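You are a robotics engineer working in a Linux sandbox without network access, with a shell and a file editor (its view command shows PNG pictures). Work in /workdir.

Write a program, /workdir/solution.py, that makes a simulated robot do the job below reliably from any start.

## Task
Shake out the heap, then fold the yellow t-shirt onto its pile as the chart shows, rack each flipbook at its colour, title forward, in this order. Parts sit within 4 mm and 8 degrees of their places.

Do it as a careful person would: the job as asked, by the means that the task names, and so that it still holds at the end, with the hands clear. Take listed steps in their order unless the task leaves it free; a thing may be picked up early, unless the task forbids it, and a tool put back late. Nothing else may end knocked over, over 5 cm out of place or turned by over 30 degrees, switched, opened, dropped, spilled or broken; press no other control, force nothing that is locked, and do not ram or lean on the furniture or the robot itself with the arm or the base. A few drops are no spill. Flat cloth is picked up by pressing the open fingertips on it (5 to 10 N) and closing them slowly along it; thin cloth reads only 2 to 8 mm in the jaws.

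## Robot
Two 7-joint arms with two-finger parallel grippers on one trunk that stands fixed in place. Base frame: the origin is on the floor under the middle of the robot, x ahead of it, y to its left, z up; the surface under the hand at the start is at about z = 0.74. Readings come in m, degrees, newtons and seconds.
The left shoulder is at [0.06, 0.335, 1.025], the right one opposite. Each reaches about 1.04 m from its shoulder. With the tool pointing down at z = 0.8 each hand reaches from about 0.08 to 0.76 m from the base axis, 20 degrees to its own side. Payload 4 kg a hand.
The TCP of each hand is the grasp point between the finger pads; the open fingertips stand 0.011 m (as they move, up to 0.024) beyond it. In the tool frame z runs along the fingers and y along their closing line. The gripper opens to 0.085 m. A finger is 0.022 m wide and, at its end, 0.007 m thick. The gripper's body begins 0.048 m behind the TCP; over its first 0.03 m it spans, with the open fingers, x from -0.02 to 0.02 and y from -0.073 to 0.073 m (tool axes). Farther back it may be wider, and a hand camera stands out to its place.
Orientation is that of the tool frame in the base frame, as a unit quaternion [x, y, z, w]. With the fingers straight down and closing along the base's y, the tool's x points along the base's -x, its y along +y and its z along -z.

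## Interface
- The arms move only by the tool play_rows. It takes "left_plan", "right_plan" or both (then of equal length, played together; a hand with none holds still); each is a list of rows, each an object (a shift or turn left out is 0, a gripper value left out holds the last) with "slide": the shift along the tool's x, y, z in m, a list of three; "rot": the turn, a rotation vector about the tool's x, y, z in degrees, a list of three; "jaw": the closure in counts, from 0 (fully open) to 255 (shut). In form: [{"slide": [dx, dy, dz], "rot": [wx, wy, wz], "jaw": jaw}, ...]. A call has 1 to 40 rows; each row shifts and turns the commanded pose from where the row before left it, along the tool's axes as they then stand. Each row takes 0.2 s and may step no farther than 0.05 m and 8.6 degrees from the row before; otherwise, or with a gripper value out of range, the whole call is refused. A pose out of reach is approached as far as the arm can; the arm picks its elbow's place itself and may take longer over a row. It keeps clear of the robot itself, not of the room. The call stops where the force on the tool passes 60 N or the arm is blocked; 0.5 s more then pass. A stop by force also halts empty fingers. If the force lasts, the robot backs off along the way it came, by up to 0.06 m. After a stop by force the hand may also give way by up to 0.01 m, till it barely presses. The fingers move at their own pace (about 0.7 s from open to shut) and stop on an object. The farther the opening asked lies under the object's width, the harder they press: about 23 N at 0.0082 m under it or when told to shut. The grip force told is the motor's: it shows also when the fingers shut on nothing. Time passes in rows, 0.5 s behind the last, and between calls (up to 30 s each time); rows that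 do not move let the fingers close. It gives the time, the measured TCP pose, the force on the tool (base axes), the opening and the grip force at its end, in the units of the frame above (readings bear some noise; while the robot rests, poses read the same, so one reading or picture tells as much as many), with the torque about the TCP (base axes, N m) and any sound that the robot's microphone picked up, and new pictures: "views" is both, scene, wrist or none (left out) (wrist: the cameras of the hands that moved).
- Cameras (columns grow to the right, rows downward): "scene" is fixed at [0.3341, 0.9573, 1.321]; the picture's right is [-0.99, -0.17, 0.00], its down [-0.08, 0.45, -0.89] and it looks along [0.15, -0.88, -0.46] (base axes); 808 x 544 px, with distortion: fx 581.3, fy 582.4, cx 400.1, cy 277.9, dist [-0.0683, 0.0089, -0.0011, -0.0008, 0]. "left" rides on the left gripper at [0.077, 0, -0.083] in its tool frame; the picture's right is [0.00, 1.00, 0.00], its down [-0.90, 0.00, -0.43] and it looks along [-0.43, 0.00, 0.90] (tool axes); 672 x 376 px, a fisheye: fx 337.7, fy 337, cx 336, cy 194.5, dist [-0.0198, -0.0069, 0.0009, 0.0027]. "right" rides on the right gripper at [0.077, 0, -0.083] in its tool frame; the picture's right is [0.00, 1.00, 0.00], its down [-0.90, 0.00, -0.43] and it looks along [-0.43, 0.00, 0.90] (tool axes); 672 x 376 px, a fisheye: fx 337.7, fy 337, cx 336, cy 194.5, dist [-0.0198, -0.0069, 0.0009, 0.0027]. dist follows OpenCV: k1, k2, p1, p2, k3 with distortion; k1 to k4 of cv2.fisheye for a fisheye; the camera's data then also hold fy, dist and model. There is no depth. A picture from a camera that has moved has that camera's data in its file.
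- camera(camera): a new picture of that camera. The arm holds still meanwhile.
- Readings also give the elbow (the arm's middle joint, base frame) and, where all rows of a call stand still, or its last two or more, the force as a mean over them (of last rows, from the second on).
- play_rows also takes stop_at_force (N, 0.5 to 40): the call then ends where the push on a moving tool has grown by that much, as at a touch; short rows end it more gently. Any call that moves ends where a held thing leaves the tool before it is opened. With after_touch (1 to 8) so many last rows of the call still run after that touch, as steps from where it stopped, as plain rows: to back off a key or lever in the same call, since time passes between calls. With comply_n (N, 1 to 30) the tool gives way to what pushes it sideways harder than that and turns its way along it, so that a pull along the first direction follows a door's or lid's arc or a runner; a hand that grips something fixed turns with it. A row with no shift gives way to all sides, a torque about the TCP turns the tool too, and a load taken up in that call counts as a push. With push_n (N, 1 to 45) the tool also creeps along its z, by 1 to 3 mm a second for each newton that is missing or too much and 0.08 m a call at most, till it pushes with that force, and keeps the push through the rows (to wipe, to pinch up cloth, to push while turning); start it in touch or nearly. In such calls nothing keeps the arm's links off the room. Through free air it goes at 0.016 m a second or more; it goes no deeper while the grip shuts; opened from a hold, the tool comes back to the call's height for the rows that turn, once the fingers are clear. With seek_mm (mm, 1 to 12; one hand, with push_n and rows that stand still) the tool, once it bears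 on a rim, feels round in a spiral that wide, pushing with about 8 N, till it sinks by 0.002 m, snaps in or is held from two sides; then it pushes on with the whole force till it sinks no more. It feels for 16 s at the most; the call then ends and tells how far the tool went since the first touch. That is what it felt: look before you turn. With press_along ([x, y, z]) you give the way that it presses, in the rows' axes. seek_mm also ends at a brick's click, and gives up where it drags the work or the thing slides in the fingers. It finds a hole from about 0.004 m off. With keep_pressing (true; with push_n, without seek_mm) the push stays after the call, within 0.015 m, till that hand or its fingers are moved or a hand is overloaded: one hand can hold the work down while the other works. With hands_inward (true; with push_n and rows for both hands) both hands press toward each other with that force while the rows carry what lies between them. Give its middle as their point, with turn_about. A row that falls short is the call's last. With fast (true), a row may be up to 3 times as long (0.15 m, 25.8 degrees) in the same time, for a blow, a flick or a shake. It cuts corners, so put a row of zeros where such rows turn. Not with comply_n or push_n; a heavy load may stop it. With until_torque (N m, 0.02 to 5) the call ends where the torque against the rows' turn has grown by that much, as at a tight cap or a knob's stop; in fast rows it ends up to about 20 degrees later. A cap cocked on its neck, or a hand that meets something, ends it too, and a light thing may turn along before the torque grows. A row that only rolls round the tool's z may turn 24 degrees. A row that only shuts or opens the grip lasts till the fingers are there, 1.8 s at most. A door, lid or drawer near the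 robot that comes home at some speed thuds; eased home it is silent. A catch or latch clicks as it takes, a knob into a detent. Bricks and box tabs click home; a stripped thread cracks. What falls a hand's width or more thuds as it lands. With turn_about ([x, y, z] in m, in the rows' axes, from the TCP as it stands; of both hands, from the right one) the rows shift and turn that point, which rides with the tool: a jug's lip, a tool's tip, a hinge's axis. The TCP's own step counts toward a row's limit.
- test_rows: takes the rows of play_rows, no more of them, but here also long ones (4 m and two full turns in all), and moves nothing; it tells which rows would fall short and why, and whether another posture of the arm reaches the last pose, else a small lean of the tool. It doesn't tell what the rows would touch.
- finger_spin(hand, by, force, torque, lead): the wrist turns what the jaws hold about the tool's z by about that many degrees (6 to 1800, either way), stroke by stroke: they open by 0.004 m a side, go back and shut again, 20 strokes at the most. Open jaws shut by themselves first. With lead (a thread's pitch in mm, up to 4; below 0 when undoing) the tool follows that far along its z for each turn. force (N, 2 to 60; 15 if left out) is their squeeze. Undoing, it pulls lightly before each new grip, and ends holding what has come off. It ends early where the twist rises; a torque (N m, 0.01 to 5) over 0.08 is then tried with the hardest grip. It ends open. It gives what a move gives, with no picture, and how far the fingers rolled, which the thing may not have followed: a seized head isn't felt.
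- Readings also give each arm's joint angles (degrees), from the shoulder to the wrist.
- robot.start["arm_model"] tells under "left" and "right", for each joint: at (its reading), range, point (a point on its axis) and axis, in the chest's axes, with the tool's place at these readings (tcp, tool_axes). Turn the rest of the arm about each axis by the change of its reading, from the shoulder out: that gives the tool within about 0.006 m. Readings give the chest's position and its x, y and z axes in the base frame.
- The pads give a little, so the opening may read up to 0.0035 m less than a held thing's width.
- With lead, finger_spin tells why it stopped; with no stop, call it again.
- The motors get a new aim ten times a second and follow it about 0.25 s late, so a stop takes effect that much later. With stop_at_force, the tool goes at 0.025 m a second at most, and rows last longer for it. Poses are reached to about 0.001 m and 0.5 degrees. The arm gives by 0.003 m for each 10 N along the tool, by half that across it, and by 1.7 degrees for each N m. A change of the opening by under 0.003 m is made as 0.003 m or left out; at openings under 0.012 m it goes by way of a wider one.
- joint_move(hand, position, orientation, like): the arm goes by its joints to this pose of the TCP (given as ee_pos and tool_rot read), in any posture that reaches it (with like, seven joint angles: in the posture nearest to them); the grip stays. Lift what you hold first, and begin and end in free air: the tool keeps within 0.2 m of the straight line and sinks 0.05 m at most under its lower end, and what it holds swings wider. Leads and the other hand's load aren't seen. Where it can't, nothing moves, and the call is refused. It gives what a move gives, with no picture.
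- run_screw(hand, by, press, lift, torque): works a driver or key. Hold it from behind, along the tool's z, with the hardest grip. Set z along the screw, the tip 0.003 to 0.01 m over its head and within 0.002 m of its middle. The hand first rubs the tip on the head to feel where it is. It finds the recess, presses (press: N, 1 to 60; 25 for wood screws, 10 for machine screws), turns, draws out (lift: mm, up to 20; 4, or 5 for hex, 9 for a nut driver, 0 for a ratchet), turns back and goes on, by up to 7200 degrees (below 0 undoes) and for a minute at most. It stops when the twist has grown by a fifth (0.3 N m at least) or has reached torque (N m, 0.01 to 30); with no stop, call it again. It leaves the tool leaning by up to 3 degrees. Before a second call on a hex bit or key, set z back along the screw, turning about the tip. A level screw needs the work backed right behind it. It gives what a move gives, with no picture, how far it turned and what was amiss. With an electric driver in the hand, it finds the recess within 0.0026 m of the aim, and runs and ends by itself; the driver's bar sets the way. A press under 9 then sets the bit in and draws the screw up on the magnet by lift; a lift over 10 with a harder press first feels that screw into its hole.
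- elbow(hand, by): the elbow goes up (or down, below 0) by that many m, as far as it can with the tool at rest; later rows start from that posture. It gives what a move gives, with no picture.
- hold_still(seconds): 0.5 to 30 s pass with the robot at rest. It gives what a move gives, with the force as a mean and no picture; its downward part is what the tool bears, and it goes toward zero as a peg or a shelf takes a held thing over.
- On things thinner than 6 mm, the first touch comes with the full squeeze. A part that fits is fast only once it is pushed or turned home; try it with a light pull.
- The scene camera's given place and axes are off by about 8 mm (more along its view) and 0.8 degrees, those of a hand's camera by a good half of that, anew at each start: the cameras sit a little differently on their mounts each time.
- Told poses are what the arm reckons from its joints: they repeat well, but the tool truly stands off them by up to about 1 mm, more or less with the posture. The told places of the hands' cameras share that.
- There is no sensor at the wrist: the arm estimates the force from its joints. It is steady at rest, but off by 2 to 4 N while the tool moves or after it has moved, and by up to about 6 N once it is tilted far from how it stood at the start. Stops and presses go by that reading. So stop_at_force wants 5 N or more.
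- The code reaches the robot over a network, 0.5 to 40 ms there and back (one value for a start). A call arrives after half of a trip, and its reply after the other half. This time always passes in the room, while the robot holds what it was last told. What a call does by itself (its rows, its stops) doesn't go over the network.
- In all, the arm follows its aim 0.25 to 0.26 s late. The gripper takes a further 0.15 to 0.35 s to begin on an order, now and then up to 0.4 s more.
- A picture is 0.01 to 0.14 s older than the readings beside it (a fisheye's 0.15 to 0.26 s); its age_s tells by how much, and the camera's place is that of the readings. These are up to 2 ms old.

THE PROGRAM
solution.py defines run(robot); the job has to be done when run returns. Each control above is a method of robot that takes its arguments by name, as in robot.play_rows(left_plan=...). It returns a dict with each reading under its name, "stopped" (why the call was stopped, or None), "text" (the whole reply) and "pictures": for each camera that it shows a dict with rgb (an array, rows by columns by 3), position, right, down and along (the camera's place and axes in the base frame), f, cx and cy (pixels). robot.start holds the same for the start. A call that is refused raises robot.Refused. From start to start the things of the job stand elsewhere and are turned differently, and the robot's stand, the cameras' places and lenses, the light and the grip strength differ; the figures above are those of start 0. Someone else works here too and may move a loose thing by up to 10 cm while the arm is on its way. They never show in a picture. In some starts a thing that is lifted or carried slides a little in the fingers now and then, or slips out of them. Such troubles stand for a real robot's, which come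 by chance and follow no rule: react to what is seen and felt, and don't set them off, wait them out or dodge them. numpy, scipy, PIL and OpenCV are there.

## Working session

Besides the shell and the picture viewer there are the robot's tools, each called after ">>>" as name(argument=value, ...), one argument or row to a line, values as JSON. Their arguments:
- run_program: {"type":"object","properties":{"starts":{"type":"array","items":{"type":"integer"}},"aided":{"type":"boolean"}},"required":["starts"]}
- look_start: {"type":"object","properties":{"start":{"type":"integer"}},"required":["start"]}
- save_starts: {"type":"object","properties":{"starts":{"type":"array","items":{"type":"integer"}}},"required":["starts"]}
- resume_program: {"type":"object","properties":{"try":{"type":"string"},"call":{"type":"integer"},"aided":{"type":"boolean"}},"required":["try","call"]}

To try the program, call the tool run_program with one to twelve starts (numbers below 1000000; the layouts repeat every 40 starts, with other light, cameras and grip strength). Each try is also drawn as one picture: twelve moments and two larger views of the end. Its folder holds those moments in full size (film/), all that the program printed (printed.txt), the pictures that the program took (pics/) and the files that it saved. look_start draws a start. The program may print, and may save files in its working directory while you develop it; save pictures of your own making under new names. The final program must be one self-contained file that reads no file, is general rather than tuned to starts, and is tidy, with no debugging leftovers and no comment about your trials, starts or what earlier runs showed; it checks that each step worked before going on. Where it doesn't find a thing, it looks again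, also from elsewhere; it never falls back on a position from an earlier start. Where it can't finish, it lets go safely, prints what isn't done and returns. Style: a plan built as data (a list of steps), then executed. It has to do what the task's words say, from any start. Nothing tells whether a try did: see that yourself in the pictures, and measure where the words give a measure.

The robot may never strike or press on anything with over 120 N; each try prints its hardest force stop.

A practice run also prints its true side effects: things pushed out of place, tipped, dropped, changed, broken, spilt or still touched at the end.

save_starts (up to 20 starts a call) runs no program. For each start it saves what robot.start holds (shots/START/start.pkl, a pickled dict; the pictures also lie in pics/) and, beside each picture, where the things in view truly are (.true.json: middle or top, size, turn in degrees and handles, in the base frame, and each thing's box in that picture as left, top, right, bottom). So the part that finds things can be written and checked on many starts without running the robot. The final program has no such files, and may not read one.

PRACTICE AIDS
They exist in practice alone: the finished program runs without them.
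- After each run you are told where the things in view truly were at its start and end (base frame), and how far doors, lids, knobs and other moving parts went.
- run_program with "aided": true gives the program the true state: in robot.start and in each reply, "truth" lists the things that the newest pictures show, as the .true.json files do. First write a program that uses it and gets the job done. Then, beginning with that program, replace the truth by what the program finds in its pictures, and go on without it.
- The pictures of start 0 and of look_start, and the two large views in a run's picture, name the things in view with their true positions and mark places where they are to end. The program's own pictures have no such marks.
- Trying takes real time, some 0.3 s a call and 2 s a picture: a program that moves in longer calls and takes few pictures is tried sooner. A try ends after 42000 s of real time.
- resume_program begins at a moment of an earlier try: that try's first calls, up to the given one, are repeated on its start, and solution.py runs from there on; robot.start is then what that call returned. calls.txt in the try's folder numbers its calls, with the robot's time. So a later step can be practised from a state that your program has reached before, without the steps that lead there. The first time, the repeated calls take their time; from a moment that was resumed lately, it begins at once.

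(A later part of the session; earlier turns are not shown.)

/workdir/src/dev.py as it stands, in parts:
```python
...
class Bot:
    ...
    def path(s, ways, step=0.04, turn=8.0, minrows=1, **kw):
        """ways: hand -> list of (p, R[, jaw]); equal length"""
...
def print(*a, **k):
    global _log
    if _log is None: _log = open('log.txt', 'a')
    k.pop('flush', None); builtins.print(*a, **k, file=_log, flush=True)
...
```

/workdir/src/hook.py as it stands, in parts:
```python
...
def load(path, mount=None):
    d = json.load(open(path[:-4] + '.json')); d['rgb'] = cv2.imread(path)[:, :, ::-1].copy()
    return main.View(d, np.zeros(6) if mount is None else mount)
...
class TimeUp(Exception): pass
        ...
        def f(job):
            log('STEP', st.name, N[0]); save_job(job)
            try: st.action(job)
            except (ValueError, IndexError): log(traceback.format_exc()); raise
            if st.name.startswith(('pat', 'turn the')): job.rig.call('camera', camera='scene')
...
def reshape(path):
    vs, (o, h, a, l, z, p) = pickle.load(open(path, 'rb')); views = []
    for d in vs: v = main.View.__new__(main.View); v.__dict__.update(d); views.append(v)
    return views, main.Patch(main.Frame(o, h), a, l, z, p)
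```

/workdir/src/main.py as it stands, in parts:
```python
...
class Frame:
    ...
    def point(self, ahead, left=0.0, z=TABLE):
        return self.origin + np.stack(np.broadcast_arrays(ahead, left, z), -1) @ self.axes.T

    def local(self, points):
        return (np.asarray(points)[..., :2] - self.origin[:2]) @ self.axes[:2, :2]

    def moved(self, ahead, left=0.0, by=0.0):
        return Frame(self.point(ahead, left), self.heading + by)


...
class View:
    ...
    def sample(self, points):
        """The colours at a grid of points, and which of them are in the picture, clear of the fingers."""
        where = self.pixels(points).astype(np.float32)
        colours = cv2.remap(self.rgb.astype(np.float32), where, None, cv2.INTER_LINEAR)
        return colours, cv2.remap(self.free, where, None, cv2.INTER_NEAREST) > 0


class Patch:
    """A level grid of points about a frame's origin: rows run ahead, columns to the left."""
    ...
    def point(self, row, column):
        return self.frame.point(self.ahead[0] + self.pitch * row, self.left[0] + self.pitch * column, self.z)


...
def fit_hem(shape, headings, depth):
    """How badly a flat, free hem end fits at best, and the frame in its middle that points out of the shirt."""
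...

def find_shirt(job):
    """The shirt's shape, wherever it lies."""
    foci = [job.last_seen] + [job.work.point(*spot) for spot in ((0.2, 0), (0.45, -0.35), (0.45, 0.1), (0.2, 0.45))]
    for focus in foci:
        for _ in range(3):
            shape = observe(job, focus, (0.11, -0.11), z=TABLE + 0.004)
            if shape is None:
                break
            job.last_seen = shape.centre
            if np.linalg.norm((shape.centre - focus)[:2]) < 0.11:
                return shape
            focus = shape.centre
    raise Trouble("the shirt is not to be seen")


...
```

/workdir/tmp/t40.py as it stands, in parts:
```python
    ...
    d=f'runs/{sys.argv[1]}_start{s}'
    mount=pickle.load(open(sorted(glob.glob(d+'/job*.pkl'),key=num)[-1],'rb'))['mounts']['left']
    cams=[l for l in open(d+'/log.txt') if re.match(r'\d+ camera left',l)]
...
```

View /workdir/tmp/m.png

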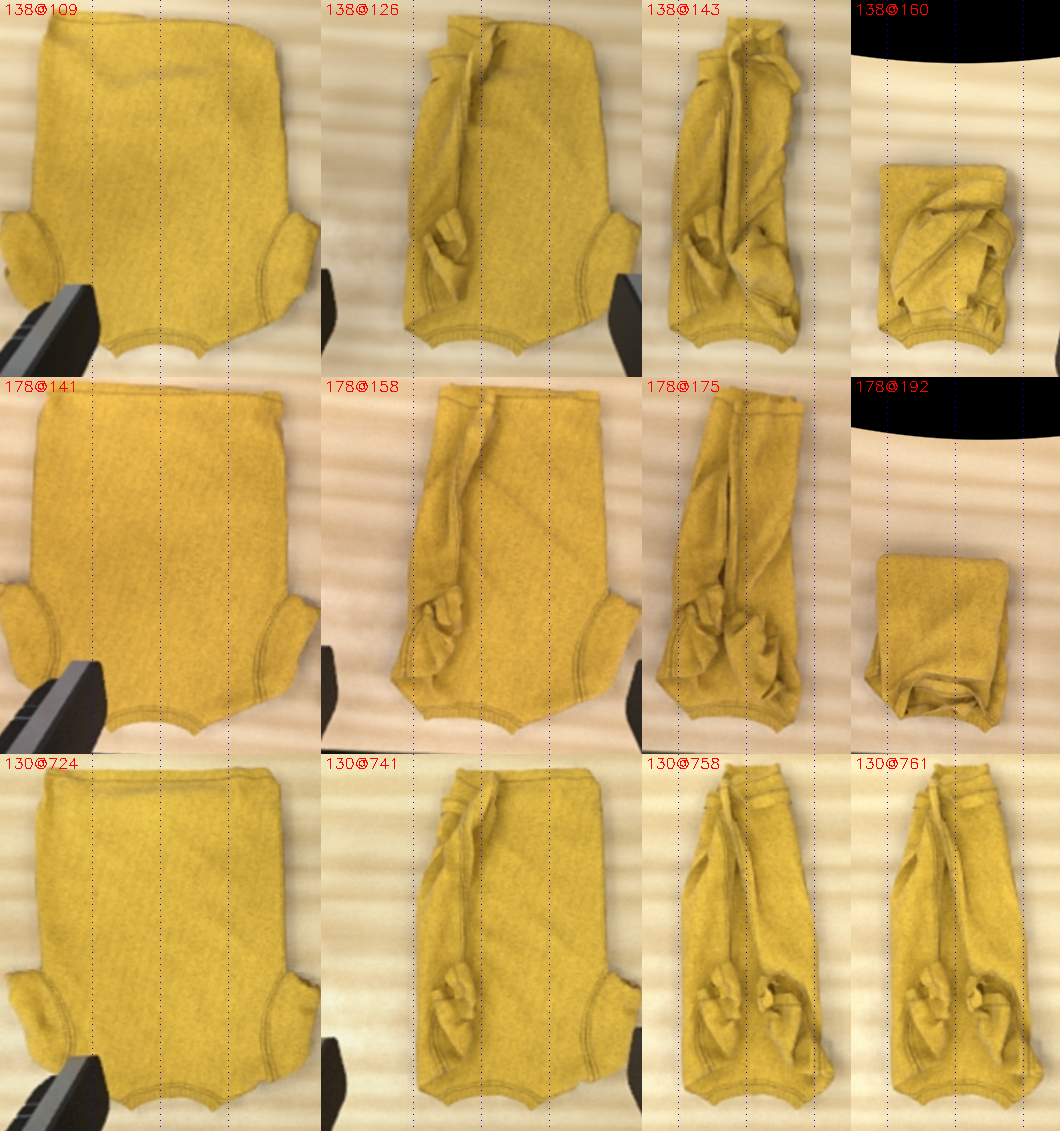

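```bash
cd /workdir; cat > tmp/t45.py <<'E'
import sys,glob,re,os
for run in sys.argv[1:]:
    for d in sorted(glob.glob(f'/workdir/runs/{run}_start*'), key=lambda d:int(d.split('start')[-1])):
        s=int(d.split('start')[-1]); cur=[]; L=open(d+'/log.txt').read().split('\n')
        def ops(i):
            o=[]
            for k in (1,2):
                m=re.match(r'\s+([lr]) \[(.*?)\] F \[(.*?)\] op (\S+) (\S+)',L[i+k])
                if m: o.append('%s%.1f/%d'%(m[1],1000*float(m[4]),float(m[5])))
            return ' '.join(o)
        lay=''
        for i,l in enumerate(L):
            if l.startswith('edges'):
                v=re.findall(r'-?\d+\.?\d*', l); cur.append('%3d'%round(1000*float(v[6])))
            elif 'jaws<pinch<lay_by_hem' in l: lay='@%s L %s'%(l.split()[0],ops(i))
            elif 'jaws<press_and_pinch<pinch<lay_by_hem' in l: lay+=' again '+ops(i)
            elif 'follow<carry<lay_by_hem' in l: last=ops(i)
            elif l.startswith('flat?'): fl=float(l.split()[1])
            elif l.startswith('STEP fold the left'): cur.append(lay+' > '+last+' len %d'%(1000*fl))
            elif 'jaws<pinch<fold_over<fold_side' in l: cur.append('C '+ops(i))
            elif 'jaws<pinch<fold_hem' in l: cur.append('H '+ops(i))
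            elif l.startswith('packet'):
                v=[float(x) for x in re.findall(r'-?\d+\.?\d*(?:e-?\d+)?', l)]; cur.append('P %d'%(v[-3]*1000))
                print(run,'%3d'%s,' '.join(cur)); cur=[]
        if cur: print(run,'%3d'%s,' '.join(cur))
E
python3 tmp/t45.py 030 033 037
```

```text
030 122 @96 L l3.7/6 r2.0/22 > l3.7/5 r2.0/23 len 430 C l3.1/24 r3.7/20  61 C l2.4/29 r4.4/7  61 H l2.4/29 r4.1/30 P 215
030 128 @112 L l2.3/11 r2.1/37 > l2.1/11 r2.1/38 len 438 C l2.9/28 r2.9/16  67 C l3.6/8 r5.7/7  57 H l2.3/38 r1.6/38 P 226
030 135 @102 L l2.0/39 r3.6/9 > l2.0/40 r3.6/9 len 434 C l2.7/39 r2.4/39  48 C l4.0/14 r2.0/39  52 H l3.2/40 r2.7/40 P 212
030 136 @96 L l2.3/14 r4.4/3 > l2.3/13 r2.7/35 len 429 C l3.6/35 r2.7/35  44 C l2.1/36 r3.6/36  52 H l2.3/36 r2.7/36 P 209
030 137 @96 L l4.5/6 r2.9/24 > l4.5/7 r2.9/24 len 434 C l6.4/4 r2.4/24  50 C l3.2/9 r3.2/25  55 H l3.2/24 r3.2/25 P 212
030 139 @93 L l3.5/26 r3.5/5 > l3.2/25 r3.5/5 len 433 C l3.2/26 r3.2/25  50 C l1.5/16 r2.5/22  80 H l3.5/25 r2.0/25 P 211
030 140 @93 L l2.9/38 r1.7/39 > l2.9/37 r1.7/39 len 436 C l3.6/39 r3.1/37  54 C l3.6/5 r2.9/40  59 H l2.4/40 r2.9/39 P 215
030 150 @96 L l4.4/3 r2.8/17 > l2.0/21 r2.8/17 len 436 C l4.4/13 r3.6/5  55 C l3.2/20 r3.2/21  57 H l3.6/21 r4.0/22 P 217
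030 151 @99 L l2.0/25 r4.8/6 > l2.0/25 r4.4/5 len 438 C l6.0/4 r2.4/26  67 C l2.0/26 r3.6/9  62 H l2.4/25 r2.4/25 P 215
030 154 @128 L l3.5/18 r2.0/22 > l3.5/18 r2.0/22 len 432 C l4.4/23 r5.5/3  47 C l2.9/4 r3.5/5  64 H l3.3/22 r2.9/22 P 214
030 155 @99 L l2.7/36 r3.5/10 > l2.7/35 r3.5/10 len 435 C l3.1/26 r3.1/35  53 C l2.3/10 r2.3/35  77 H l3.5/35 r1.6/35 P 209
030 157 @97 L l2.4/28 r2.4/32 > l2.4/27 r2.4/33 len 426 C l2.8/32 r3.2/5  48 C l2.4/32 r4.6/6  68 H l3.8/32 r3.8/5 P 211
033 200 @93 L l2.3/20 r4.3/3 > l2.3/20 r4.0/2 len 435 C l3.6/20 r3.6/4  73 C l3.2/18 r2.9/19  56 H l3.6/6 r3.6/20 P 216
033 201 @93 L l2.9/6 r4.3/2 > l2.5/5 r4.0/2 len 437 C l2.5/22 r2.9/21  55 C l4.0/6 r4.3/4  58 H l4.0/21 r3.6/3 P 206
033 203 @96 L l2.3/13 r2.7/33 > l2.3/13 r2.7/32 len 427 C l3.5/33 r2.0/30  66 C l3.1/14 r2.7/33  58 H l2.7/34 r2.3/34 P 208
033 205 @96 L l3.7/12 r4.8/6 > l3.7/11 r4.8/5 len 431 C l3.3/22 r3.7/13  54 C l2.2/35 r2.2/30  56 H l3.3/35 r3.0/34 P 205
033 206 @93 L l2.0/40 r2.7/40 > l2.0/40 r2.7/40 len 435 C l2.4/41 r2.4/41  51 C l3.7/9 r3.1/14  63 H l2.0/40 r2.7/41 P 206
033 207 @96 L l2.1/27 r2.1/24 > l2.1/28 r2.1/24 len 437 C l4.7/7 r2.9/27  49 C l2.9/27 r2.9/27  58 H l2.5/27 r3.2/27 P 205
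033 209 @96 L l2.7/29 r2.4/30 > l2.7/29 r2.4/29 len 438 C l3.3/29 r2.7/29  54 C l3.3/7 r6.3/4  58 H l3.3/29 r2.1/29 P 206
033 213 @93 L l2.0/30 r3.2/27 > l2.0/30 r3.2/27 len 434 C l3.2/38 r2.8/37  45 C l2.8/38 r3.6/5  55 H l3.2/38 r2.0/37 P 204
033 222 @109 L l2.5/13 r2.8/36 > l2.5/12 r2.8/36 len 433 C l7.1/4 r1.9/36  74 C l3.1/36 r3.1/37  57 H l2.5/37 r2.8/36 P 213
033 223 @93 L l2.8/6 r2.8/5 > l2.4/5 r2.4/5 len 434 C l4.4/4 r5.6/2  50 C l2.0/22 r3.2/23  75 H l4.0/17 r2.4/22 P 216
033 226 @96 L l2.2/30 r5.0/4 > l2.2/30 r3.2/29 len 433 C l7.2/3 r2.9/29  45 C l2.9/30 r3.2/29  61 H l2.2/29 r2.9/29 P 231
033 226 @308 L l4.0/6 r4.3/29 > l4.0/7 r4.3/29 len 433 C l3.2/4 r3.6/20  45 C l3.2/30 r2.2/29  51 H l0.0/24 r2.2/29 P 211
033 227 @93 L l4.0/8 r3.6/7 > l4.0/7 r3.6/7 len 436 C l3.6/24 r3.6/24  55 C l2.8/2 r3.2/24  69 H l3.2/25 r2.8/25 P 210
037 124 @96 L l4.4/6 r3.6/20 > l4.4/7 r3.6/20 len 433 C l2.7/20 r5.6/3  55 C l2.0/20 r3.2/18  69 H l3.6/20 r3.2/20 P 207
037 124 @294 L l4.8/3 r6.8/3 > l4.4/3 r3.6/20 len 436 C l4.4/16 r4.1/21  48 C l3.6/4 r2.7/20  51 H l3.2/20 r2.7/20 P 207
037 130 @96 L l2.7/4 r2.5/12 > l2.0/40 r2.5/12 len 433 C l2.7/40 r2.7/41  42 C l3.5/18 r3.2/40  44 H l0.0/29 r1.5/41 P 207
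037 130 @429 L l2.0/40 r2.0/37 > l2.0/40 r2.0/37 len 433 C l2.5/41 r3.5/14  31 C l2.0/13 r3.5/40  67 H l1.5/40 r0.0/33 P 210
037 130 @708 L l2.5/40 r2.0/40 > l2.5/40 r2.0/40 len 429 C l4.5/5 r5.3/5  36 C l4.7/6 r4.5/5  53 H l1.5/38 r0.0/30
037 132 @93 L l2.5/10 r3.2/36 > l2.5/11 r2.9/36 len 431 C l3.2/36 r3.6/6  53 C l2.5/36 r3.6/7  62 H l2.1/36 r3.2/36 P 216
037 132 @462 L l3.2/37 r2.9/36 > l3.2/36 r2.9/37 len 434 C l3.2/36 r3.6/13  53 C l3.2/36 r2.9/37  62 H l2.9/36 r3.2/16 P 202
037 138 @93 L l2.0/39 r1.1/39 > l1.7/38 r1.1/38 len 431 C l3.9/11 r2.8/33  41 C l4.5/38 r2.5/38  51 H l1.7/38 r1.1/39 P 226
037 138 @563 L l4.8/9 r2.8/11 > l4.5/7 r2.8/11 len 430 C l3.1/37 r5.3/4  52 C l3.9/14 r3.6/39  37 H l0.0/30 r1.7/35 P 196
037 144 @99 L l2.8/3 r3.5/26 > l2.8/3 r3.2/26 len 434 C l3.8/27 r2.4/26  32 C l2.1/26 r2.8/22  63 H l2.1/26 r0.0/21 P 226
037 148 @93 L l3.5/13 r3.2/23 > l3.5/12 r3.2/23 len 433 C l6.7/6 r3.5/9  54 C l3.2/26 r4.5/6  56 H l3.2/32 r3.2/33 P 205
037 148 @315 L l2.9/32 r5.8/6 > l2.9/32 r5.1/4 len 439 C l3.8/12 r2.9/32  54 C l3.5/5 r3.5/31  63 H l3.5/33 r4.8/33 P 216
037 149 @96 L l2.2/12 r6.5/2 > l2.2/12 r2.9/22 len 439 C l5.8/5 r4.0/5  53 C l0.7/0 r6.1/2 @302 L l4.0/3 r5.0/2 > l4.0/3 r2.9/23 len 435 C l7.2/2 r3.6/23  49 C l2.2/22 r4.0/22  78 H l3.2/23 r2.9/5 P 212
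037 149 @500 L l3.6/18 r3.2/22 > l3.2/18 r3.2/22 len 437 C l3.2/20 r3.6/23  56 C l2.2/19 r4.3/22  79 H l3.6/22 r2.9/23 P 209
037 152 @93 L l1.9/30 r3.7/10 > l1.9/31 r3.7/9 len 436 C l6.3/3 r3.3/26  52 C l2.2/31 r3.0/30  69 H l3.3/31 r2.2/29 P 206
037 152 @495 L l2.2/15 r4.1/9 > l1.9/15 r4.1/9 len 433 C l3.0/28 r3.3/30  50 C l3.7/30 r3.3/30  57 H l3.3/30 r3.3/30 P 205
037 156 @125 L l1.9/38 r2.9/28 > l1.9/38 r2.9/28 len 436 C l2.4/38 r3.2/36  48 C l2.9/38 r2.4/38  52 H l3.2/38 r2.9/38 P 205
037 156 @406 L l3.5/29 r3.5/31 > l3.2/29 r3.5/31 len 431 C l5.1/5 r2.9/27  43 C l2.9/28 r2.4/39  51 H l2.4/38 r1.9/38 P 206
037 158 @96 L l2.1/28 r3.1/18 > l2.1/27 r3.1/17 len 436 C l5.2/5 r2.9/27  48 C l2.9/27 r2.9/27  57 H l3.1/27 r2.3/27 P 206
037 158 @425 L l2.9/27 r3.6/27 > l2.9/27 r3.6/28 len 431 C l4.4/5 r3.6/27  48 C l2.9/28 r3.9/27  61 H l2.3/28 r3.9/27 P 206
037 159 @93 L l3.6/6 r3.2/9 > l3.6/6 r3.2/10 len 430 C l6.8/8 r2.9/41  48 C l4.4/5 r2.1/38  46 H l4.0/41 r3.2/40 P 212
037 178 @125 L l2.6/28 r2.0/28 > l2.6/28 r2.0/28 len 440 C l4.3/9 r3.3/28  52 C l3.6/8 r2.0/28  71 H l2.3/29 r2.0/28 P 206
```

```bash
cd /workdir; cat > tmp/t46.py <<'E'
"""run:start:round ... -> hem region: before hem lay, spread, right in; packet"""
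import sys,glob,re,pickle,numpy as np,cv2
sys.path.insert(0,'/workdir/src')
import hook, main
ims=[]
for a in sys.argv[1:]:
    run,s,*r=a.split(':'); r=int(r[0]) if r else 0
    d=f'/workdir/runs/{run}_start{s}/'
    L=open(d+'log.txt').read().split('\n')
    steps=[(l[5:].rsplit(' ',1)[0],int(l.split()[-1])) for l in L if l.startswith('STEP')]
    idx=[i for i,(n,_) in enumerate(steps) if n.startswith('fold the left')][r]
    have=sorted(int(f[-7:-4]) for f in glob.glob(d+'v???.pkl'))
    job=pickle.load(open(d+'job%03d.pkl'%steps[idx][1],'rb')); fr=job['shirt']
    lay=max(int(l.split()[0]) for l in L if 'jaws<pinch<lay_by_hem' in l and int(l.split()[0])<steps[idx][1])
    row=[]
    for k,at in enumerate((lay,steps[idx][1],steps[idx+2][1],steps[min(idx+3,len(steps)-1)][1])):
        n=max(h for h in have if h<=at)
        vs,p=hook.reshape(d+'v%03d.pkl'%n)
        P=main.Patch(fr.moved((0.29,0.36,0.36,0.11)[k]),0.12,(0.2,0.18,0.1,0.11)[k],0.745,0.0016)
        im=np.clip(vs[-1].sample(P.points)[0],0,255).astype(np.uint8)[::-1,::-1].copy()
        cv2.putText(im,f'{s}@{n}',(3,14),0,0.4,(255,0,0),1); row.append(im)
    ims.append(np.hstack(row))
if len(ims)%2: ims.append(ims[-1]*0)
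cv2.imwrite('/workdir/tmp/m.png',np.vstack([np.hstack(ims[i:i+2]) for i in range(0,len(ims),2)])[:,:,::-1])
E
python3 tmp/t46.py 037:130:0 037:130:1 037:130:2 037:138:0 037:138:1 030:128 033:226:0 033:226:1 037:144 030:136 033:213 037:156:1 033:206 037:159
```

```text
(no output)
```

View /workdir/tmp/m.png

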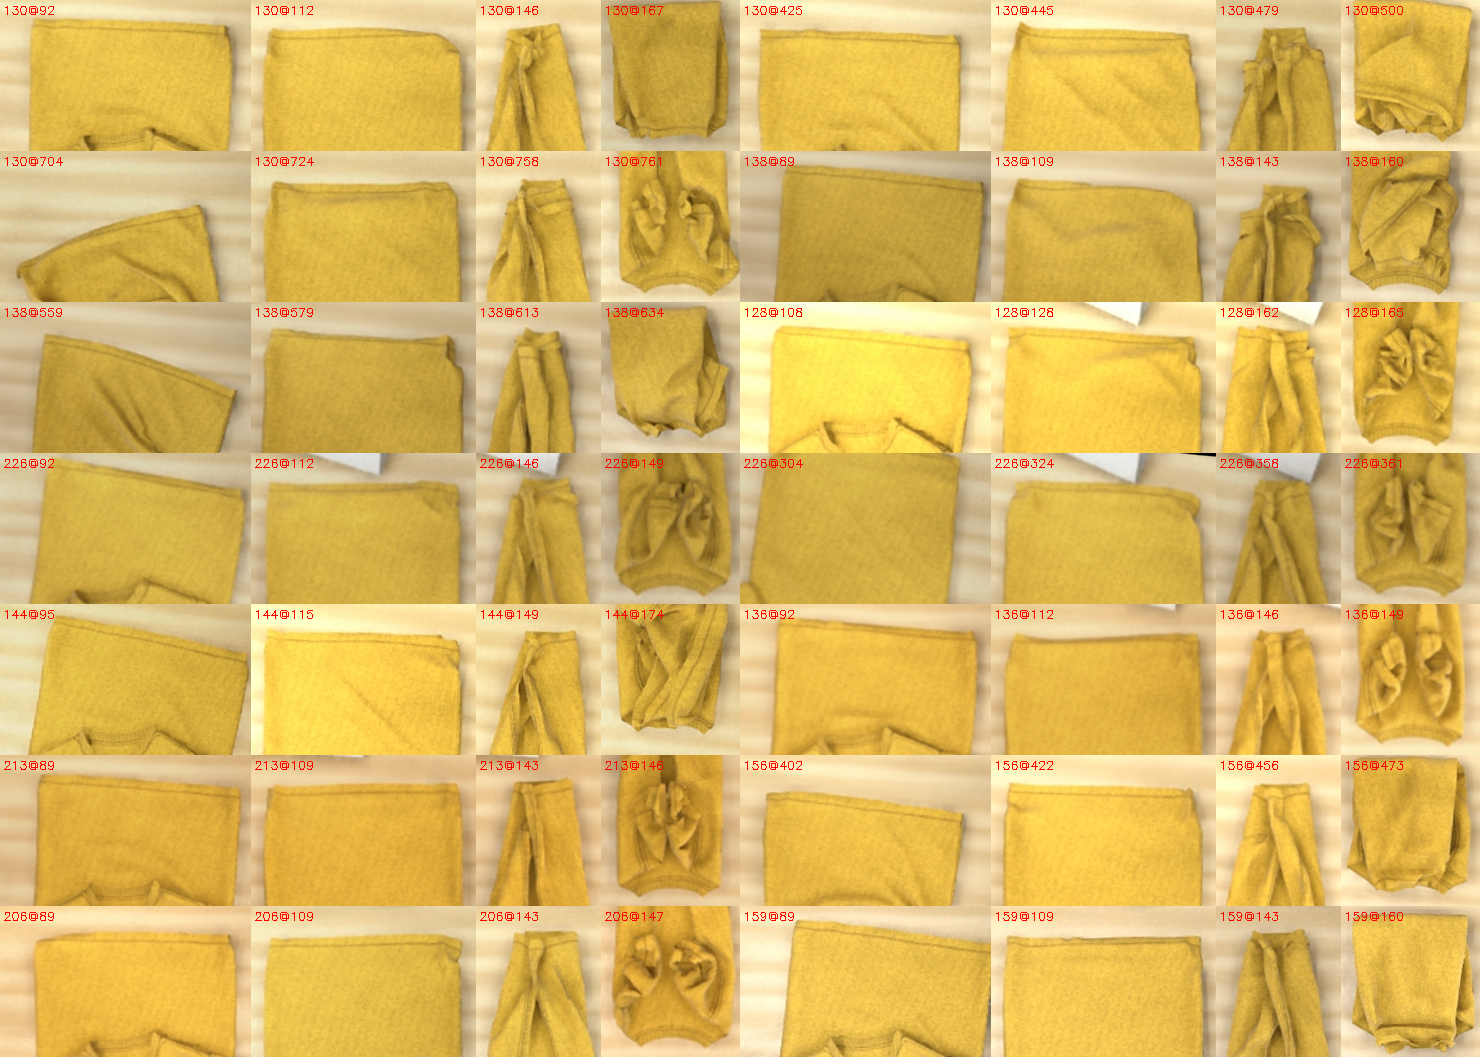

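```bash
cd /workdir; grep -E "^(side|edges|packet|stacked)" runs/026_start64/log.txt; cat > tmp/t47.py <<'E'
import sys,glob,re,pickle,numpy as np,cv2,os
sys.path.insert(0,'/workdir/src')
import hook, main
main.print=lambda *a:None
for run in sys.argv[1:]:
  for d in sorted(glob.glob(f'/workdir/runs/{run}_start*/'), key=lambda d:int(d[:-1].split('start')[-1])):
    L=open(d+'log.txt').read().split('\n')
    steps=[(l[5:].rsplit(' ',1)[0],int(l.split()[-1])) for l in L if l.startswith('STEP')]
    for n,at in steps:
        if not n.startswith('fold the left'): continue
        job=pickle.load(open(d+'job%03d.pkl'%at,'rb')); fr=job['shirt']; sh=job['spread']
        miss,hem=main.fit_hem(sh,job['work'].heading+np.arange(-50,51,2),0.09)
        c=[np.linalg.norm((sh.outline-hem.point(0,s*main.BODY_HALF))[:,:2],axis=1).min() for s in (1,-1)]
        # shading band
        P=main.Patch(hem.moved(-0.05),0.03,0.13,0.744,0.002); dk=[]
        for v in sh.views:
            col,seen=v.sample(P.points); li=cv2.GaussianBlur(col[...,:2].sum(-1),(0,0),1.5,sigmaY=1.0)
            dk.append(np.percentile(1-li/np.median(li,axis=0,keepdims=True),97))
        print(run,d[:-1].split('start')[-1],at,'miss %.1f'%(miss*1000),np.round(1000*np.array(c)).astype(int),'dark',np.round(100*np.array(dk),1))
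E
python3 tmp/t47.py 030 033 037
```

```text
side grips [(-18.597251464799157, 10), (37.40274853520084, 53)]
edges 1 0.188 [0.083 0.08  0.084 0.085 0.075] 0.084
side grips [(32.22897667930448, 20), (-19.574252773765096, 15)]
edges -1 0.195 [0.078 0.083 0.074 0.064 0.053] 0.083
packet [0.3606 0.2649 0.    ] 1.628958941548507 0.21561912925850413 0.1714756606216859 0.8985911676212139
stacked [-0.121 -0.085] [0.116 0.086]
030 122 112 miss 4.1 [13 14] dark [5.6 5.8]
030 128 128 miss 3.8 [ 3 15] dark [11.7 11. ]
030 135 118 miss 3.6 [ 5 15] dark [3.6 4.2]
030 136 112 miss 3.8 [10  3] dark [2.6 2.4]
030 137 112 miss 5.3 [ 5 11] dark [2.5 2.7]
030 139 109 miss 5.8 [ 4 15] dark [2.7 2.7]
030 140 109 miss 4.6 [13  1] dark [2.4 2.2]
030 150 112 miss 2.8 [8 7] dark [2.5 2.9]
030 151 115 miss 3.5 [4 1] dark [2.2 1.8]
030 154 144 miss 4.3 [14 11] dark [5.5 6. ]
030 155 115 miss 5.1 [4 5] dark [3.  3.2]
030 157 113 miss 4.9 [2 7] dark [9.1 8.8]
033 200 109 miss 4.0 [ 4 13] dark [4.4 4.6]
033 201 109 miss 4.0 [3 5] dark [6.  5.6]
033 203 112 miss 3.8 [11 15] dark [13.8 13.9]
033 205 112 miss 2.9 [2 8] dark [7.3 6.8]
033 206 109 miss 3.1 [8 6] dark [2.7 2.5]
033 207 112 miss 4.5 [ 9 18] dark [3.6 4.5]
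033 209 112 miss 5.6 [4 5] dark [2.8 2.6]
033 213 109 miss 3.8 [5 5] dark [3.  3.1]
033 222 125 miss 5.4 [11 20] dark [3.7 4. ]
033 223 109 miss 2.4 [5 4] dark [4.1 4.3]
033 226 112 miss 1.8 [4 6] dark [5.  5.3]
033 226 324 miss 4.9 [14 14] dark [4.5 4.9]
033 227 109 miss 6.0 [3 1] dark [2.4 2.7]
037 124 112 miss 5.1 [12  2] dark [3.8 4.8]
037 124 310 miss 4.9 [ 9 11] dark [3.9 4.3]
037 130 112 miss 5.0 [ 8 19] dark [2.3 3. ]
037 130 445 miss 7.5 [17 22] dark [9.6 9.9]
037 130 724 miss 3.6 [15 13] dark [ 9.8 10.5]
037 132 109 miss 3.3 [7 4] dark [2.4 2.3]
037 132 478 miss 4.4 [6 7] dark [2.4 2.6]
037 138 109 miss 5.3 [13 25] dark [8.1 7.7]
037 138 579 miss 5.3 [ 3 14] dark [3.1 2.7]
037 144 115 miss 3.8 [ 1 10] dark [4.2 4.7]
037 148 109 miss 4.0 [1 3] dark [3.4 2.6]
037 148 331 miss 4.8 [ 0 10] dark [6.  6.3]
037 149 112 miss 3.3 [7 0] dark [2.3 2.8]
037 149 318 miss 4.1 [11  4] dark [9.7 8.7]
037 149 516 miss 4.7 [8 7] dark [4.8 4. ]
037 152 109 miss 3.4 [ 4 12] dark [4.3 5.5]
037 152 511 miss 4.7 [15 11] dark [3.9 4.7]
037 156 141 miss 3.4 [7 6] dark [3.  2.3]
037 156 422 miss 3.9 [ 4 14] dark [3.5 3.5]
037 158 112 miss 3.4 [7 2] dark [2.6 3.2]
037 158 441 miss 5.5 [2 3] dark [3.  3.3]
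037 159 109 miss 3.6 [1 1] dark [3.9 3.6]
037 178 141 miss 3.9 [11  5] dark [3.6 3.5]
```

```bash
cd /workdir; cat > tmp/t48.py <<'E'
"""run:start -> sequence of shapes in the spreading rounds after the first stack"""
import sys,glob,re,pickle,numpy as np,cv2,os
sys.path.insert(0,'/workdir/src')
import hook, main
ims=[]; cols=int(sys.argv[1])
for a in sys.argv[2:]:
    run,s,*r=a.split(':'); lo=int(r[0]) if r else 0; hi=int(r[1]) if len(r)>1 else 9999
    d=f'/workdir/runs/{run}_start{s}/'
    L=open(d+'log.txt').read().split('\n')
    work=pickle.load(open(sorted(glob.glob(d+'job*.pkl'))[2],'rb'))['work']
    pos={}; ev=[]; last=None
    for i,l in enumerate(L):
        m=re.match(r'(\d+) (\w+) (\w*) (\S+)',l)
        if not m: continue
        n=int(m[1])
        if not lo<=n<=hi: continue
        if m[2]=='camera' and os.path.exists(d+'v%03d.pkl'%n) and ('glance' in l or 'find_shirt' in l):
            if ev and ev[-1]['f'] and 'find_shirt' in l and not ev[-1]['g']: ev.pop()
            ev.append(dict(n=n,f='find_shirt' in l,g=[],t=float(re.search(r' t (\S+)',l)[1])))
        if ev and ('jaws<pinch<lay_by' in l or re.search(r'play_rows  press_and_pinch<pinch<shake',l)):
            for k in (1,2):
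                mm=re.match(r'\s+([lr]) \[(.*?)\] F',L[i+k])
                if mm: ev[-1]['g'].append((mm[1],np.array(mm[2].split(),float)))
    for e in ev:
        vs,p=hook.reshape(d+'v%03d.pkl'%e['n'])
        P=main.Patch(work.moved(0.25),0.28,0.32,0.745,0.003)
        acc=np.zeros(P.points.shape,np.float32); got=np.zeros(P.points.shape[:2],bool)
        for v in vs:
            c,seen=v.sample(P.points); put=~got&(seen|(v is vs[-1])); acc[put]=c[put]; got|=seen
        im=np.clip(acc,0,255).astype(np.uint8)[::-1,::-1].copy()
        for h,q in e['g']:
            a_,l_=P.frame.local(q); cv2.circle(im,(int(im.shape[1]/2-l_/0.003),int(im.shape[0]/2-a_/0.003)),4,(255,0,0) if h=='r' else (0,0,255),2)
        cv2.putText(im,f"{s}@{e['n']}{'F' if e['f'] else ''} {e['t']:.0f}",(3,12),0,0.4,(255,0,0) if e['f'] else (0,0,255),1); ims.append(im)
    while len(ims)%cols: ims.append(ims[-1]*0)
cv2.imwrite('/workdir/tmp/m.png',np.vstack([np.hstack(ims[i:i+cols]) for i in range(0,len(ims),cols)])[:,:,::-1])
print(len(ims))
E
python3 tmp/t48.py 8 037:159:195
```

```text
40
```

View /workdir/tmp/m.png

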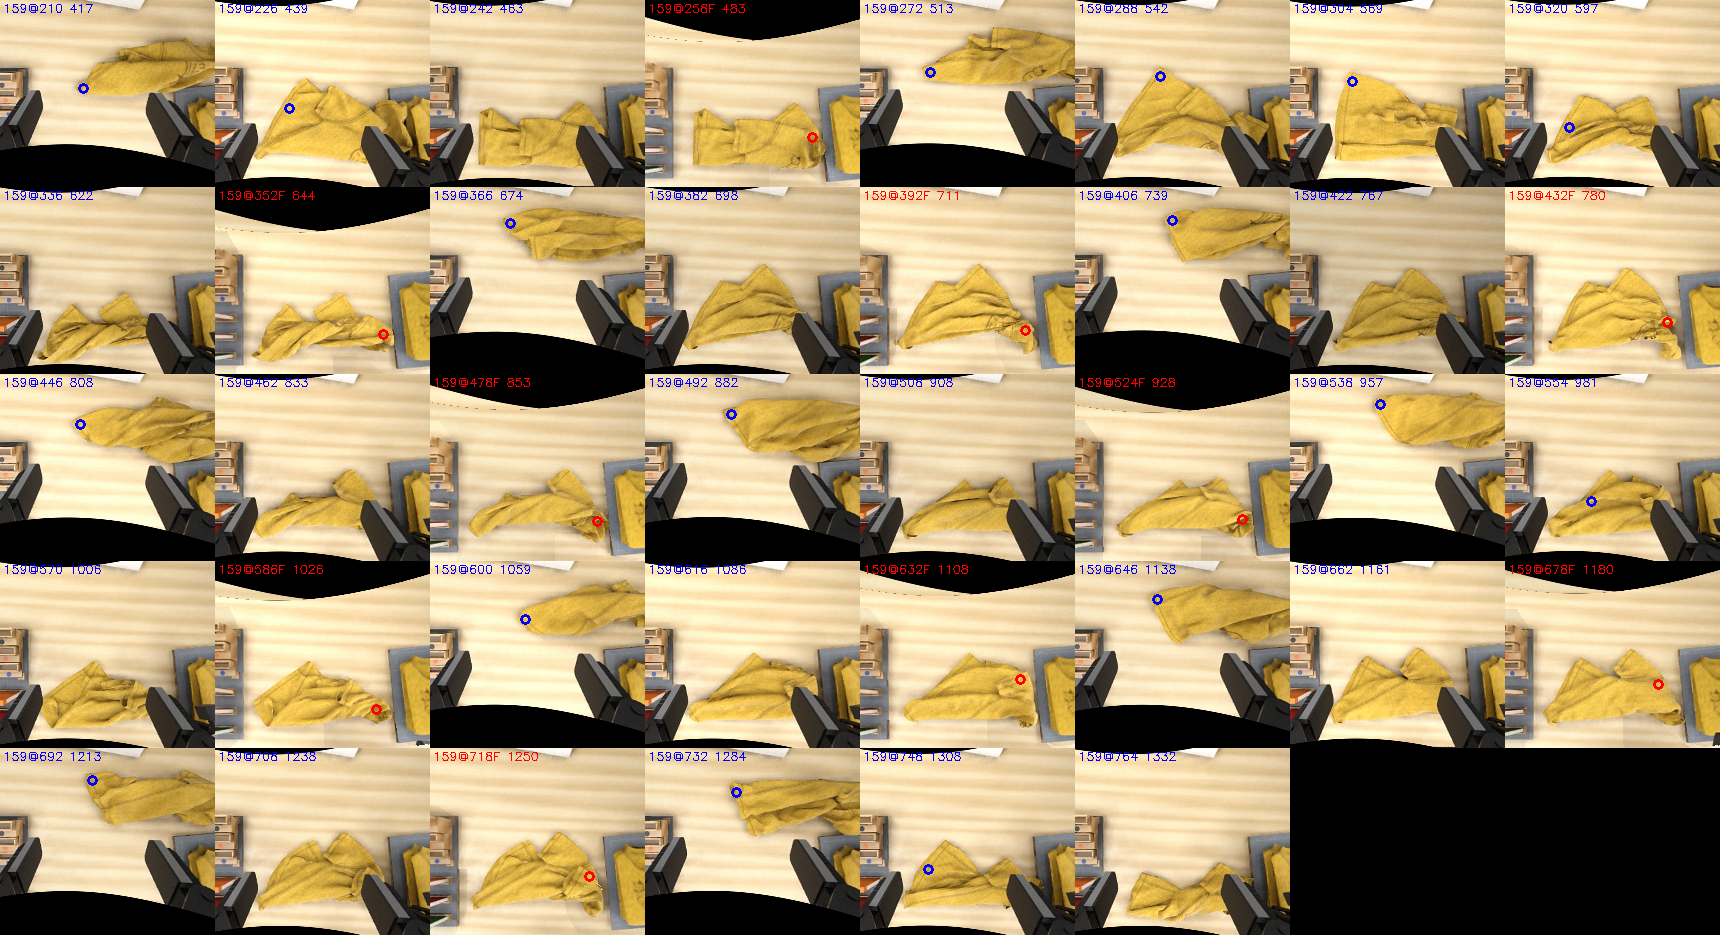

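```bash
cd /workdir; python3 tmp/t48.py 8 037:178:240:620 037:138:215:570
```

```text
48
```

View /workdir/tmp/m.png

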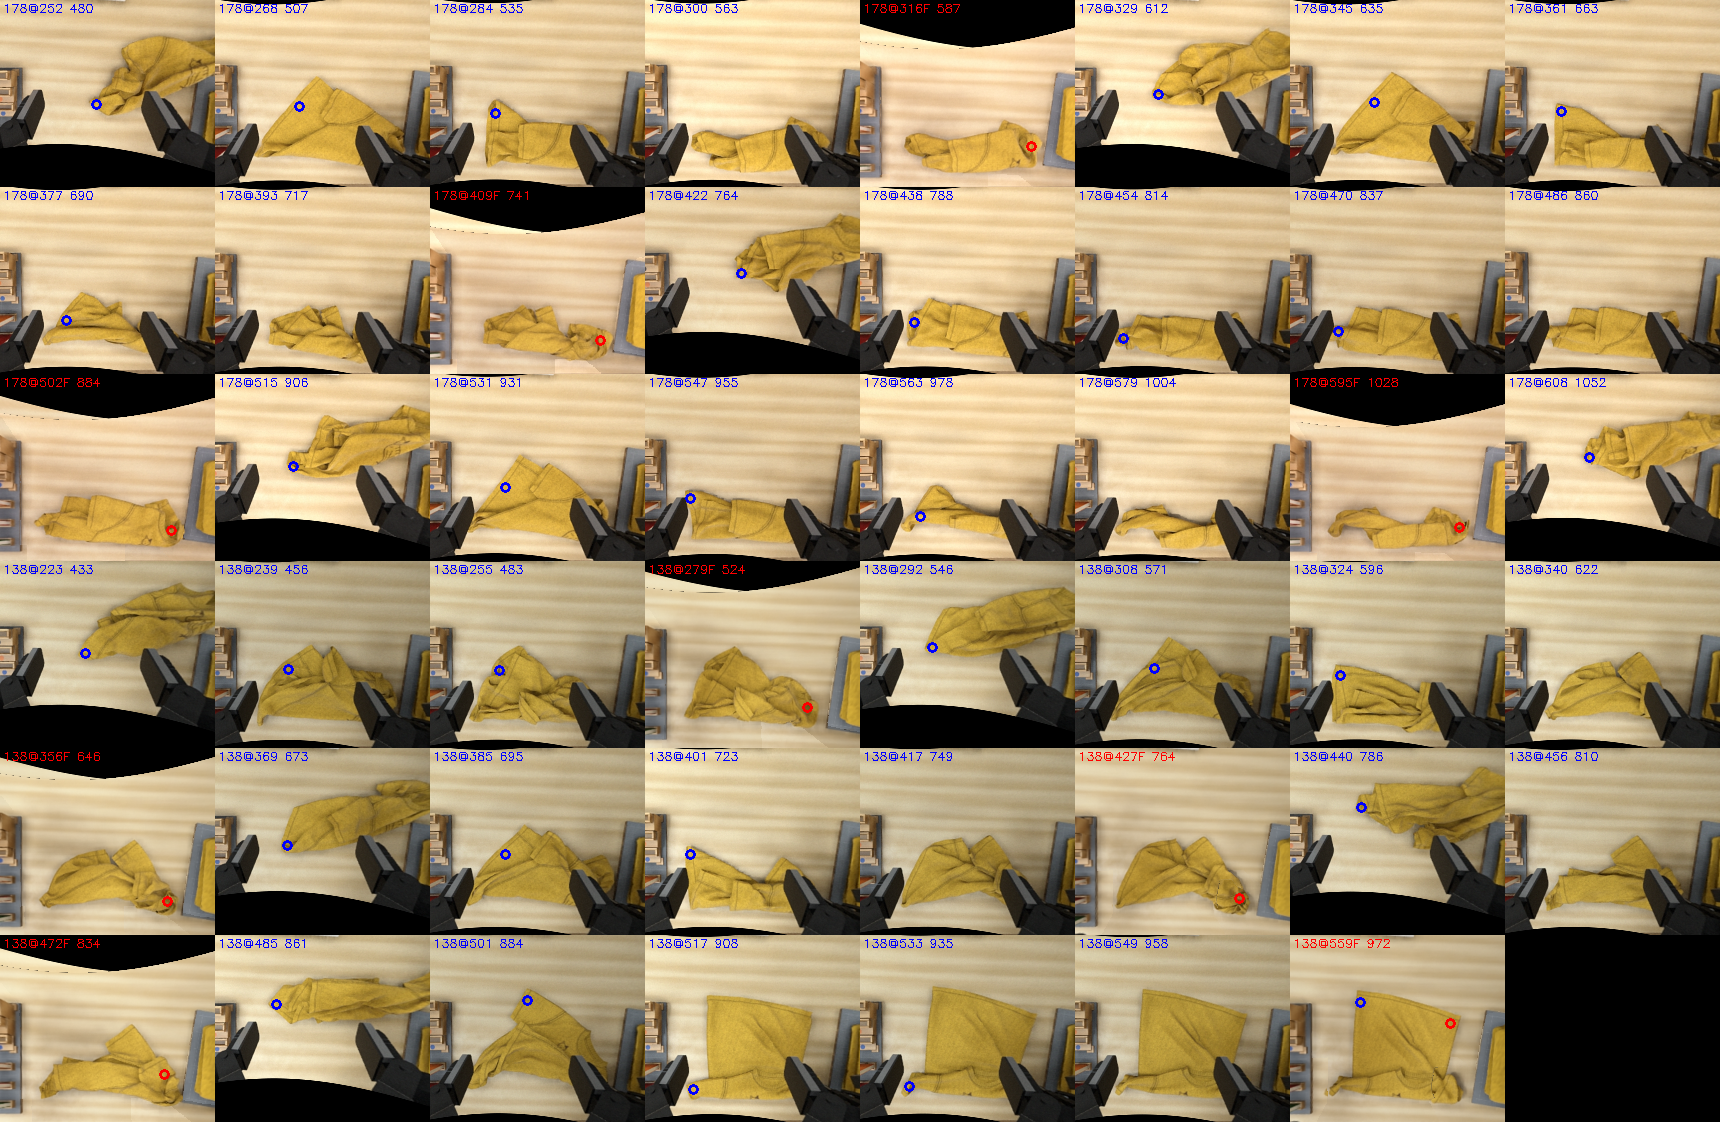

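```bash
cd /workdir; cat > tmp/t49.py <<'E'
import sys,glob,re,numpy as np
rows=[]
for run in sys.argv[1:]:
  for d in sorted(glob.glob(f'/workdir/runs/{run}_start*/'), key=lambda d:int(d[:-1].split('start')[-1])):
    s=d[:-1].split('start')[-1]; n=0; seq=[]
    for l in open(d+'log.txt'):
        m=re.match(r'(\d+) camera',l)
        if m: n=int(m[1])
        if l.startswith('lay '):
            v=[float(x) for x in re.findall(r'-?\d+\.?\d*(?:e-?\d+)?', l)]; seq.append((n,v))
    for i,(n,v) in enumerate(seq):
        nxt=seq[i+1][1] if i+1<len(seq) and seq[i+1][1][0]==v[0]+1 else None
        if v[2]<0.018: continue
        rows.append((v[5],f"{run}:{s}@{n} lay{int(v[0])} half {v[1]:.3f} miss {v[2]:.3f} far {v[5]:.3f} {v[6]:+.3f} c {v[7]:.2f} {v[8]:+.3f} -> "+('-' if nxt is None else 'S' if nxt[2]<0.018 else 'no')))
for _,r in sorted(rows,reverse=True)[:75]: print(r)
print(len(rows))
E
python3 tmp/t49.py 030 033 037
```

```text
037:178@79 lay0 half 0.197 miss 0.023 far 0.402 +0.088 c 0.23 -0.007 -> S
033:222@79 lay0 half 0.199 miss 0.023 far 0.400 +0.076 c 0.23 -0.001 -> S
030:128@82 lay0 half 0.197 miss 0.024 far 0.396 +0.082 c 0.23 +0.001 -> S
037:124@264 lay0 half 0.216 miss 0.028 far 0.384 +0.094 c 0.22 -0.011 -> S
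037:132@432 lay0 half 0.210 miss 0.025 far 0.382 +0.074 c 0.22 +0.011 -> S
037:156@376 lay0 half 0.221 miss 0.030 far 0.378 +0.058 c 0.21 +0.011 -> S
037:130@399 lay0 half 0.216 miss 0.026 far 0.376 +0.118 c 0.22 +0.015 -> S
037:156@79 lay0 half 0.203 miss 0.023 far 0.374 +0.066 c 0.23 -0.004 -> S
030:154@82 lay0 half 0.200 miss 0.021 far 0.374 +0.070 c 0.22 -0.002 -> S
037:149@813 lay0 half 0.220 miss 0.026 far 0.372 +0.088 c 0.21 +0.022 -> S
037:158@395 lay0 half 0.217 miss 0.026 far 0.368 +0.094 c 0.21 +0.021 -> S
037:138@501 lay0 half 0.220 miss 0.034 far 0.368 +0.026 c 0.21 +0.002 -> S
037:149@252 lay2 half 0.185 miss 0.022 far 0.364 +0.102 c 0.21 +0.025 -> S
033:226@219 lay1 half 0.182 miss 0.050 far 0.362 -0.146 c 0.19 +0.007 -> -
033:226@258 lay0 half 0.217 miss 0.033 far 0.350 +0.074 c 0.20 +0.013 -> S
037:149@181 lay0 half 0.216 miss 0.022 far 0.340 -0.094 c 0.20 +0.004 -> -
037:132@356 lay0 half 0.210 miss 0.036 far 0.338 +0.034 c 0.18 +0.014 -> S
037:148@262 lay0 half 0.148 miss 0.024 far 0.332 -0.164 c 0.19 -0.027 -> -
037:130@322 lay0 half 0.214 miss 0.043 far 0.332 +0.082 c 0.19 +0.000 -> no
037:159@288 lay0 half 0.207 miss 0.038 far 0.330 +0.068 c 0.18 +0.022 -> no
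037:152@283 lay0 half 0.215 miss 0.045 far 0.328 +0.090 c 0.19 +0.014 -> no
037:130@678 lay0 half 0.201 miss 0.030 far 0.326 +0.036 c 0.19 +0.008 -> S
037:148@223 lay0 half 0.135 miss 0.053 far 0.322 -0.034 c 0.15 -0.022 -> -
037:130@834 lay1 half 0.189 miss 0.034 far 0.322 +0.154 c 0.17 +0.034 -> no
037:152@354 lay0 half 0.198 miss 0.028 far 0.318 +0.022 c 0.19 +0.006 -> no
037:158@318 lay0 half 0.210 miss 0.054 far 0.316 +0.068 c 0.18 -0.005 -> no
037:130@818 lay0 half 0.208 miss 0.032 far 0.316 +0.136 c 0.18 +0.024 -> no
033:226@203 lay0 half 0.202 miss 0.042 far 0.316 +0.118 c 0.18 +0.005 -> no
037:152@299 lay1 half 0.177 miss 0.033 far 0.314 +0.178 c 0.16 +0.059 -> no
037:149@720 lay0 half 0.207 miss 0.038 far 0.314 +0.020 c 0.16 -0.006 -> no
037:178@345 lay0 half 0.193 miss 0.038 far 0.312 +0.014 c 0.16 -0.002 -> no
037:159@304 lay1 half 0.168 miss 0.039 far 0.312 +0.132 c 0.16 +0.035 -> no
037:149@470 lay0 half 0.202 miss 0.026 far 0.306 +0.120 c 0.18 +0.034 -> S
037:132@317 lay0 half 0.194 miss 0.040 far 0.306 -0.048 c 0.16 +0.010 -> -
037:149@236 lay1 half 0.165 miss 0.029 far 0.304 +0.090 c 0.15 +0.065 -> no
037:152@222 lay0 half 0.179 miss 0.050 far 0.300 +0.032 c 0.15 -0.019 -> no
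037:138@308 lay0 half 0.209 miss 0.039 far 0.300 +0.038 c 0.16 +0.024 -> no
037:178@268 lay0 half 0.181 miss 0.044 far 0.298 +0.016 c 0.15 -0.006 -> no
037:159@382 lay0 half 0.192 miss 0.029 far 0.298 -0.036 c 0.16 +0.025 -> -
037:138@385 lay0 half 0.211 miss 0.053 far 0.298 +0.040 c 0.17 +0.009 -> no
037:130@601 lay0 half 0.204 miss 0.022 far 0.298 +0.030 c 0.17 +0.021 -> no
037:159@226 lay0 half 0.193 miss 0.033 far 0.294 +0.050 c 0.16 -0.003 -> no
037:156@299 lay0 half 0.187 miss 0.030 far 0.294 +0.042 c 0.15 +0.016 -> no
037:149@220 lay0 half 0.218 miss 0.036 far 0.292 +0.040 c 0.18 +0.039 -> no
037:152@315 lay2 half 0.206 miss 0.025 far 0.290 -0.002 c 0.17 +0.037 -> -
037:178@531 lay0 half 0.200 miss 0.038 far 0.286 +0.054 c 0.15 +0.012 -> no
037:159@422 lay0 half 0.170 miss 0.028 far 0.286 -0.048 c 0.15 +0.010 -> -
037:149@752 lay2 half 0.177 miss 0.047 far 0.286 +0.040 c 0.17 -0.007 -> no
037:130@850 lay2 half 0.199 miss 0.028 far 0.286 +0.116 c 0.16 +0.045 -> no
037:158@225 lay0 half 0.185 miss 0.046 far 0.284 +0.032 c 0.15 -0.006 -> no
037:149@629 lay0 half 0.184 miss 0.041 far 0.284 -0.006 c 0.16 +0.001 -> -
037:132@278 lay1 half 0.161 miss 0.035 far 0.284 -0.062 c 0.16 +0.029 -> -
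037:130@562 lay0 half 0.206 miss 0.048 far 0.284 -0.048 c 0.16 -0.002 -> -
037:130@261 lay0 half 0.184 miss 0.055 far 0.284 +0.040 c 0.15 -0.021 -> no
037:132@223 lay0 half 0.191 miss 0.044 far 0.280 -0.060 c 0.14 -0.004 -> -
037:138@239 lay0 half 0.192 miss 0.027 far 0.278 +0.032 c 0.15 +0.030 -> no
037:124@225 lay0 half 0.178 miss 0.051 far 0.278 -0.048 c 0.15 -0.023 -> -
037:178@624 lay0 half 0.187 miss 0.031 far 0.276 +0.060 c 0.14 +0.032 -> no
037:132@262 lay0 half 0.186 miss 0.020 far 0.276 +0.092 c 0.15 +0.033 -> no
037:159@708 lay0 half 0.176 miss 0.031 far 0.274 -0.074 c 0.15 +0.006 -> -
037:138@255 lay1 half 0.156 miss 0.030 far 0.274 +0.054 c 0.14 +0.041 -> -
037:159@662 lay0 half 0.189 miss 0.037 far 0.268 -0.062 c 0.14 +0.016 -> -
037:138@456 lay0 half 0.202 miss 0.056 far 0.266 -0.074 c 0.13 +0.004 -> -
037:138@417 lay2 half 0.195 miss 0.025 far 0.266 -0.062 c 0.16 +0.032 -> -
037:149@431 lay0 half 0.190 miss 0.055 far 0.262 -0.036 c 0.14 -0.020 -> -
037:138@340 lay2 half 0.185 miss 0.033 far 0.256 -0.082 c 0.14 +0.021 -> -
037:159@748 lay0 half 0.174 miss 0.037 far 0.252 +0.064 c 0.13 +0.027 -> no
037:159@616 lay0 half 0.168 miss 0.036 far 0.252 -0.010 c 0.13 -0.008 -> -
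037:152@433 lay0 half 0.149 miss 0.024 far 0.250 +0.090 c 0.14 +0.040 -> S
037:159@462 lay0 half 0.191 miss 0.053 far 0.242 -0.086 c 0.13 +0.006 -> -
037:159@320 lay2 half 0.190 miss 0.050 far 0.242 +0.090 c 0.15 +0.027 -> no
037:159@554 lay0 half 0.178 miss 0.038 far 0.240 +0.010 c 0.13 +0.009 -> no
037:158@257 lay2 half 0.143 miss 0.033 far 0.236 +0.090 c 0.10 +0.020 -> no
037:138@401 lay1 half 0.154 miss 0.043 far 0.234 +0.196 c 0.12 +0.054 -> no
037:158@334 lay1 half 0.167 miss 0.047 far 0.232 +0.194 c 0.13 +0.039 -> no
112
```

```bash
cd /workdir; python3 tmp/t48.py 8 037:148:200:315 037:124:200:295 037:132:200:450 033:226:160:300 037:149:150:300
```

```text
80
```

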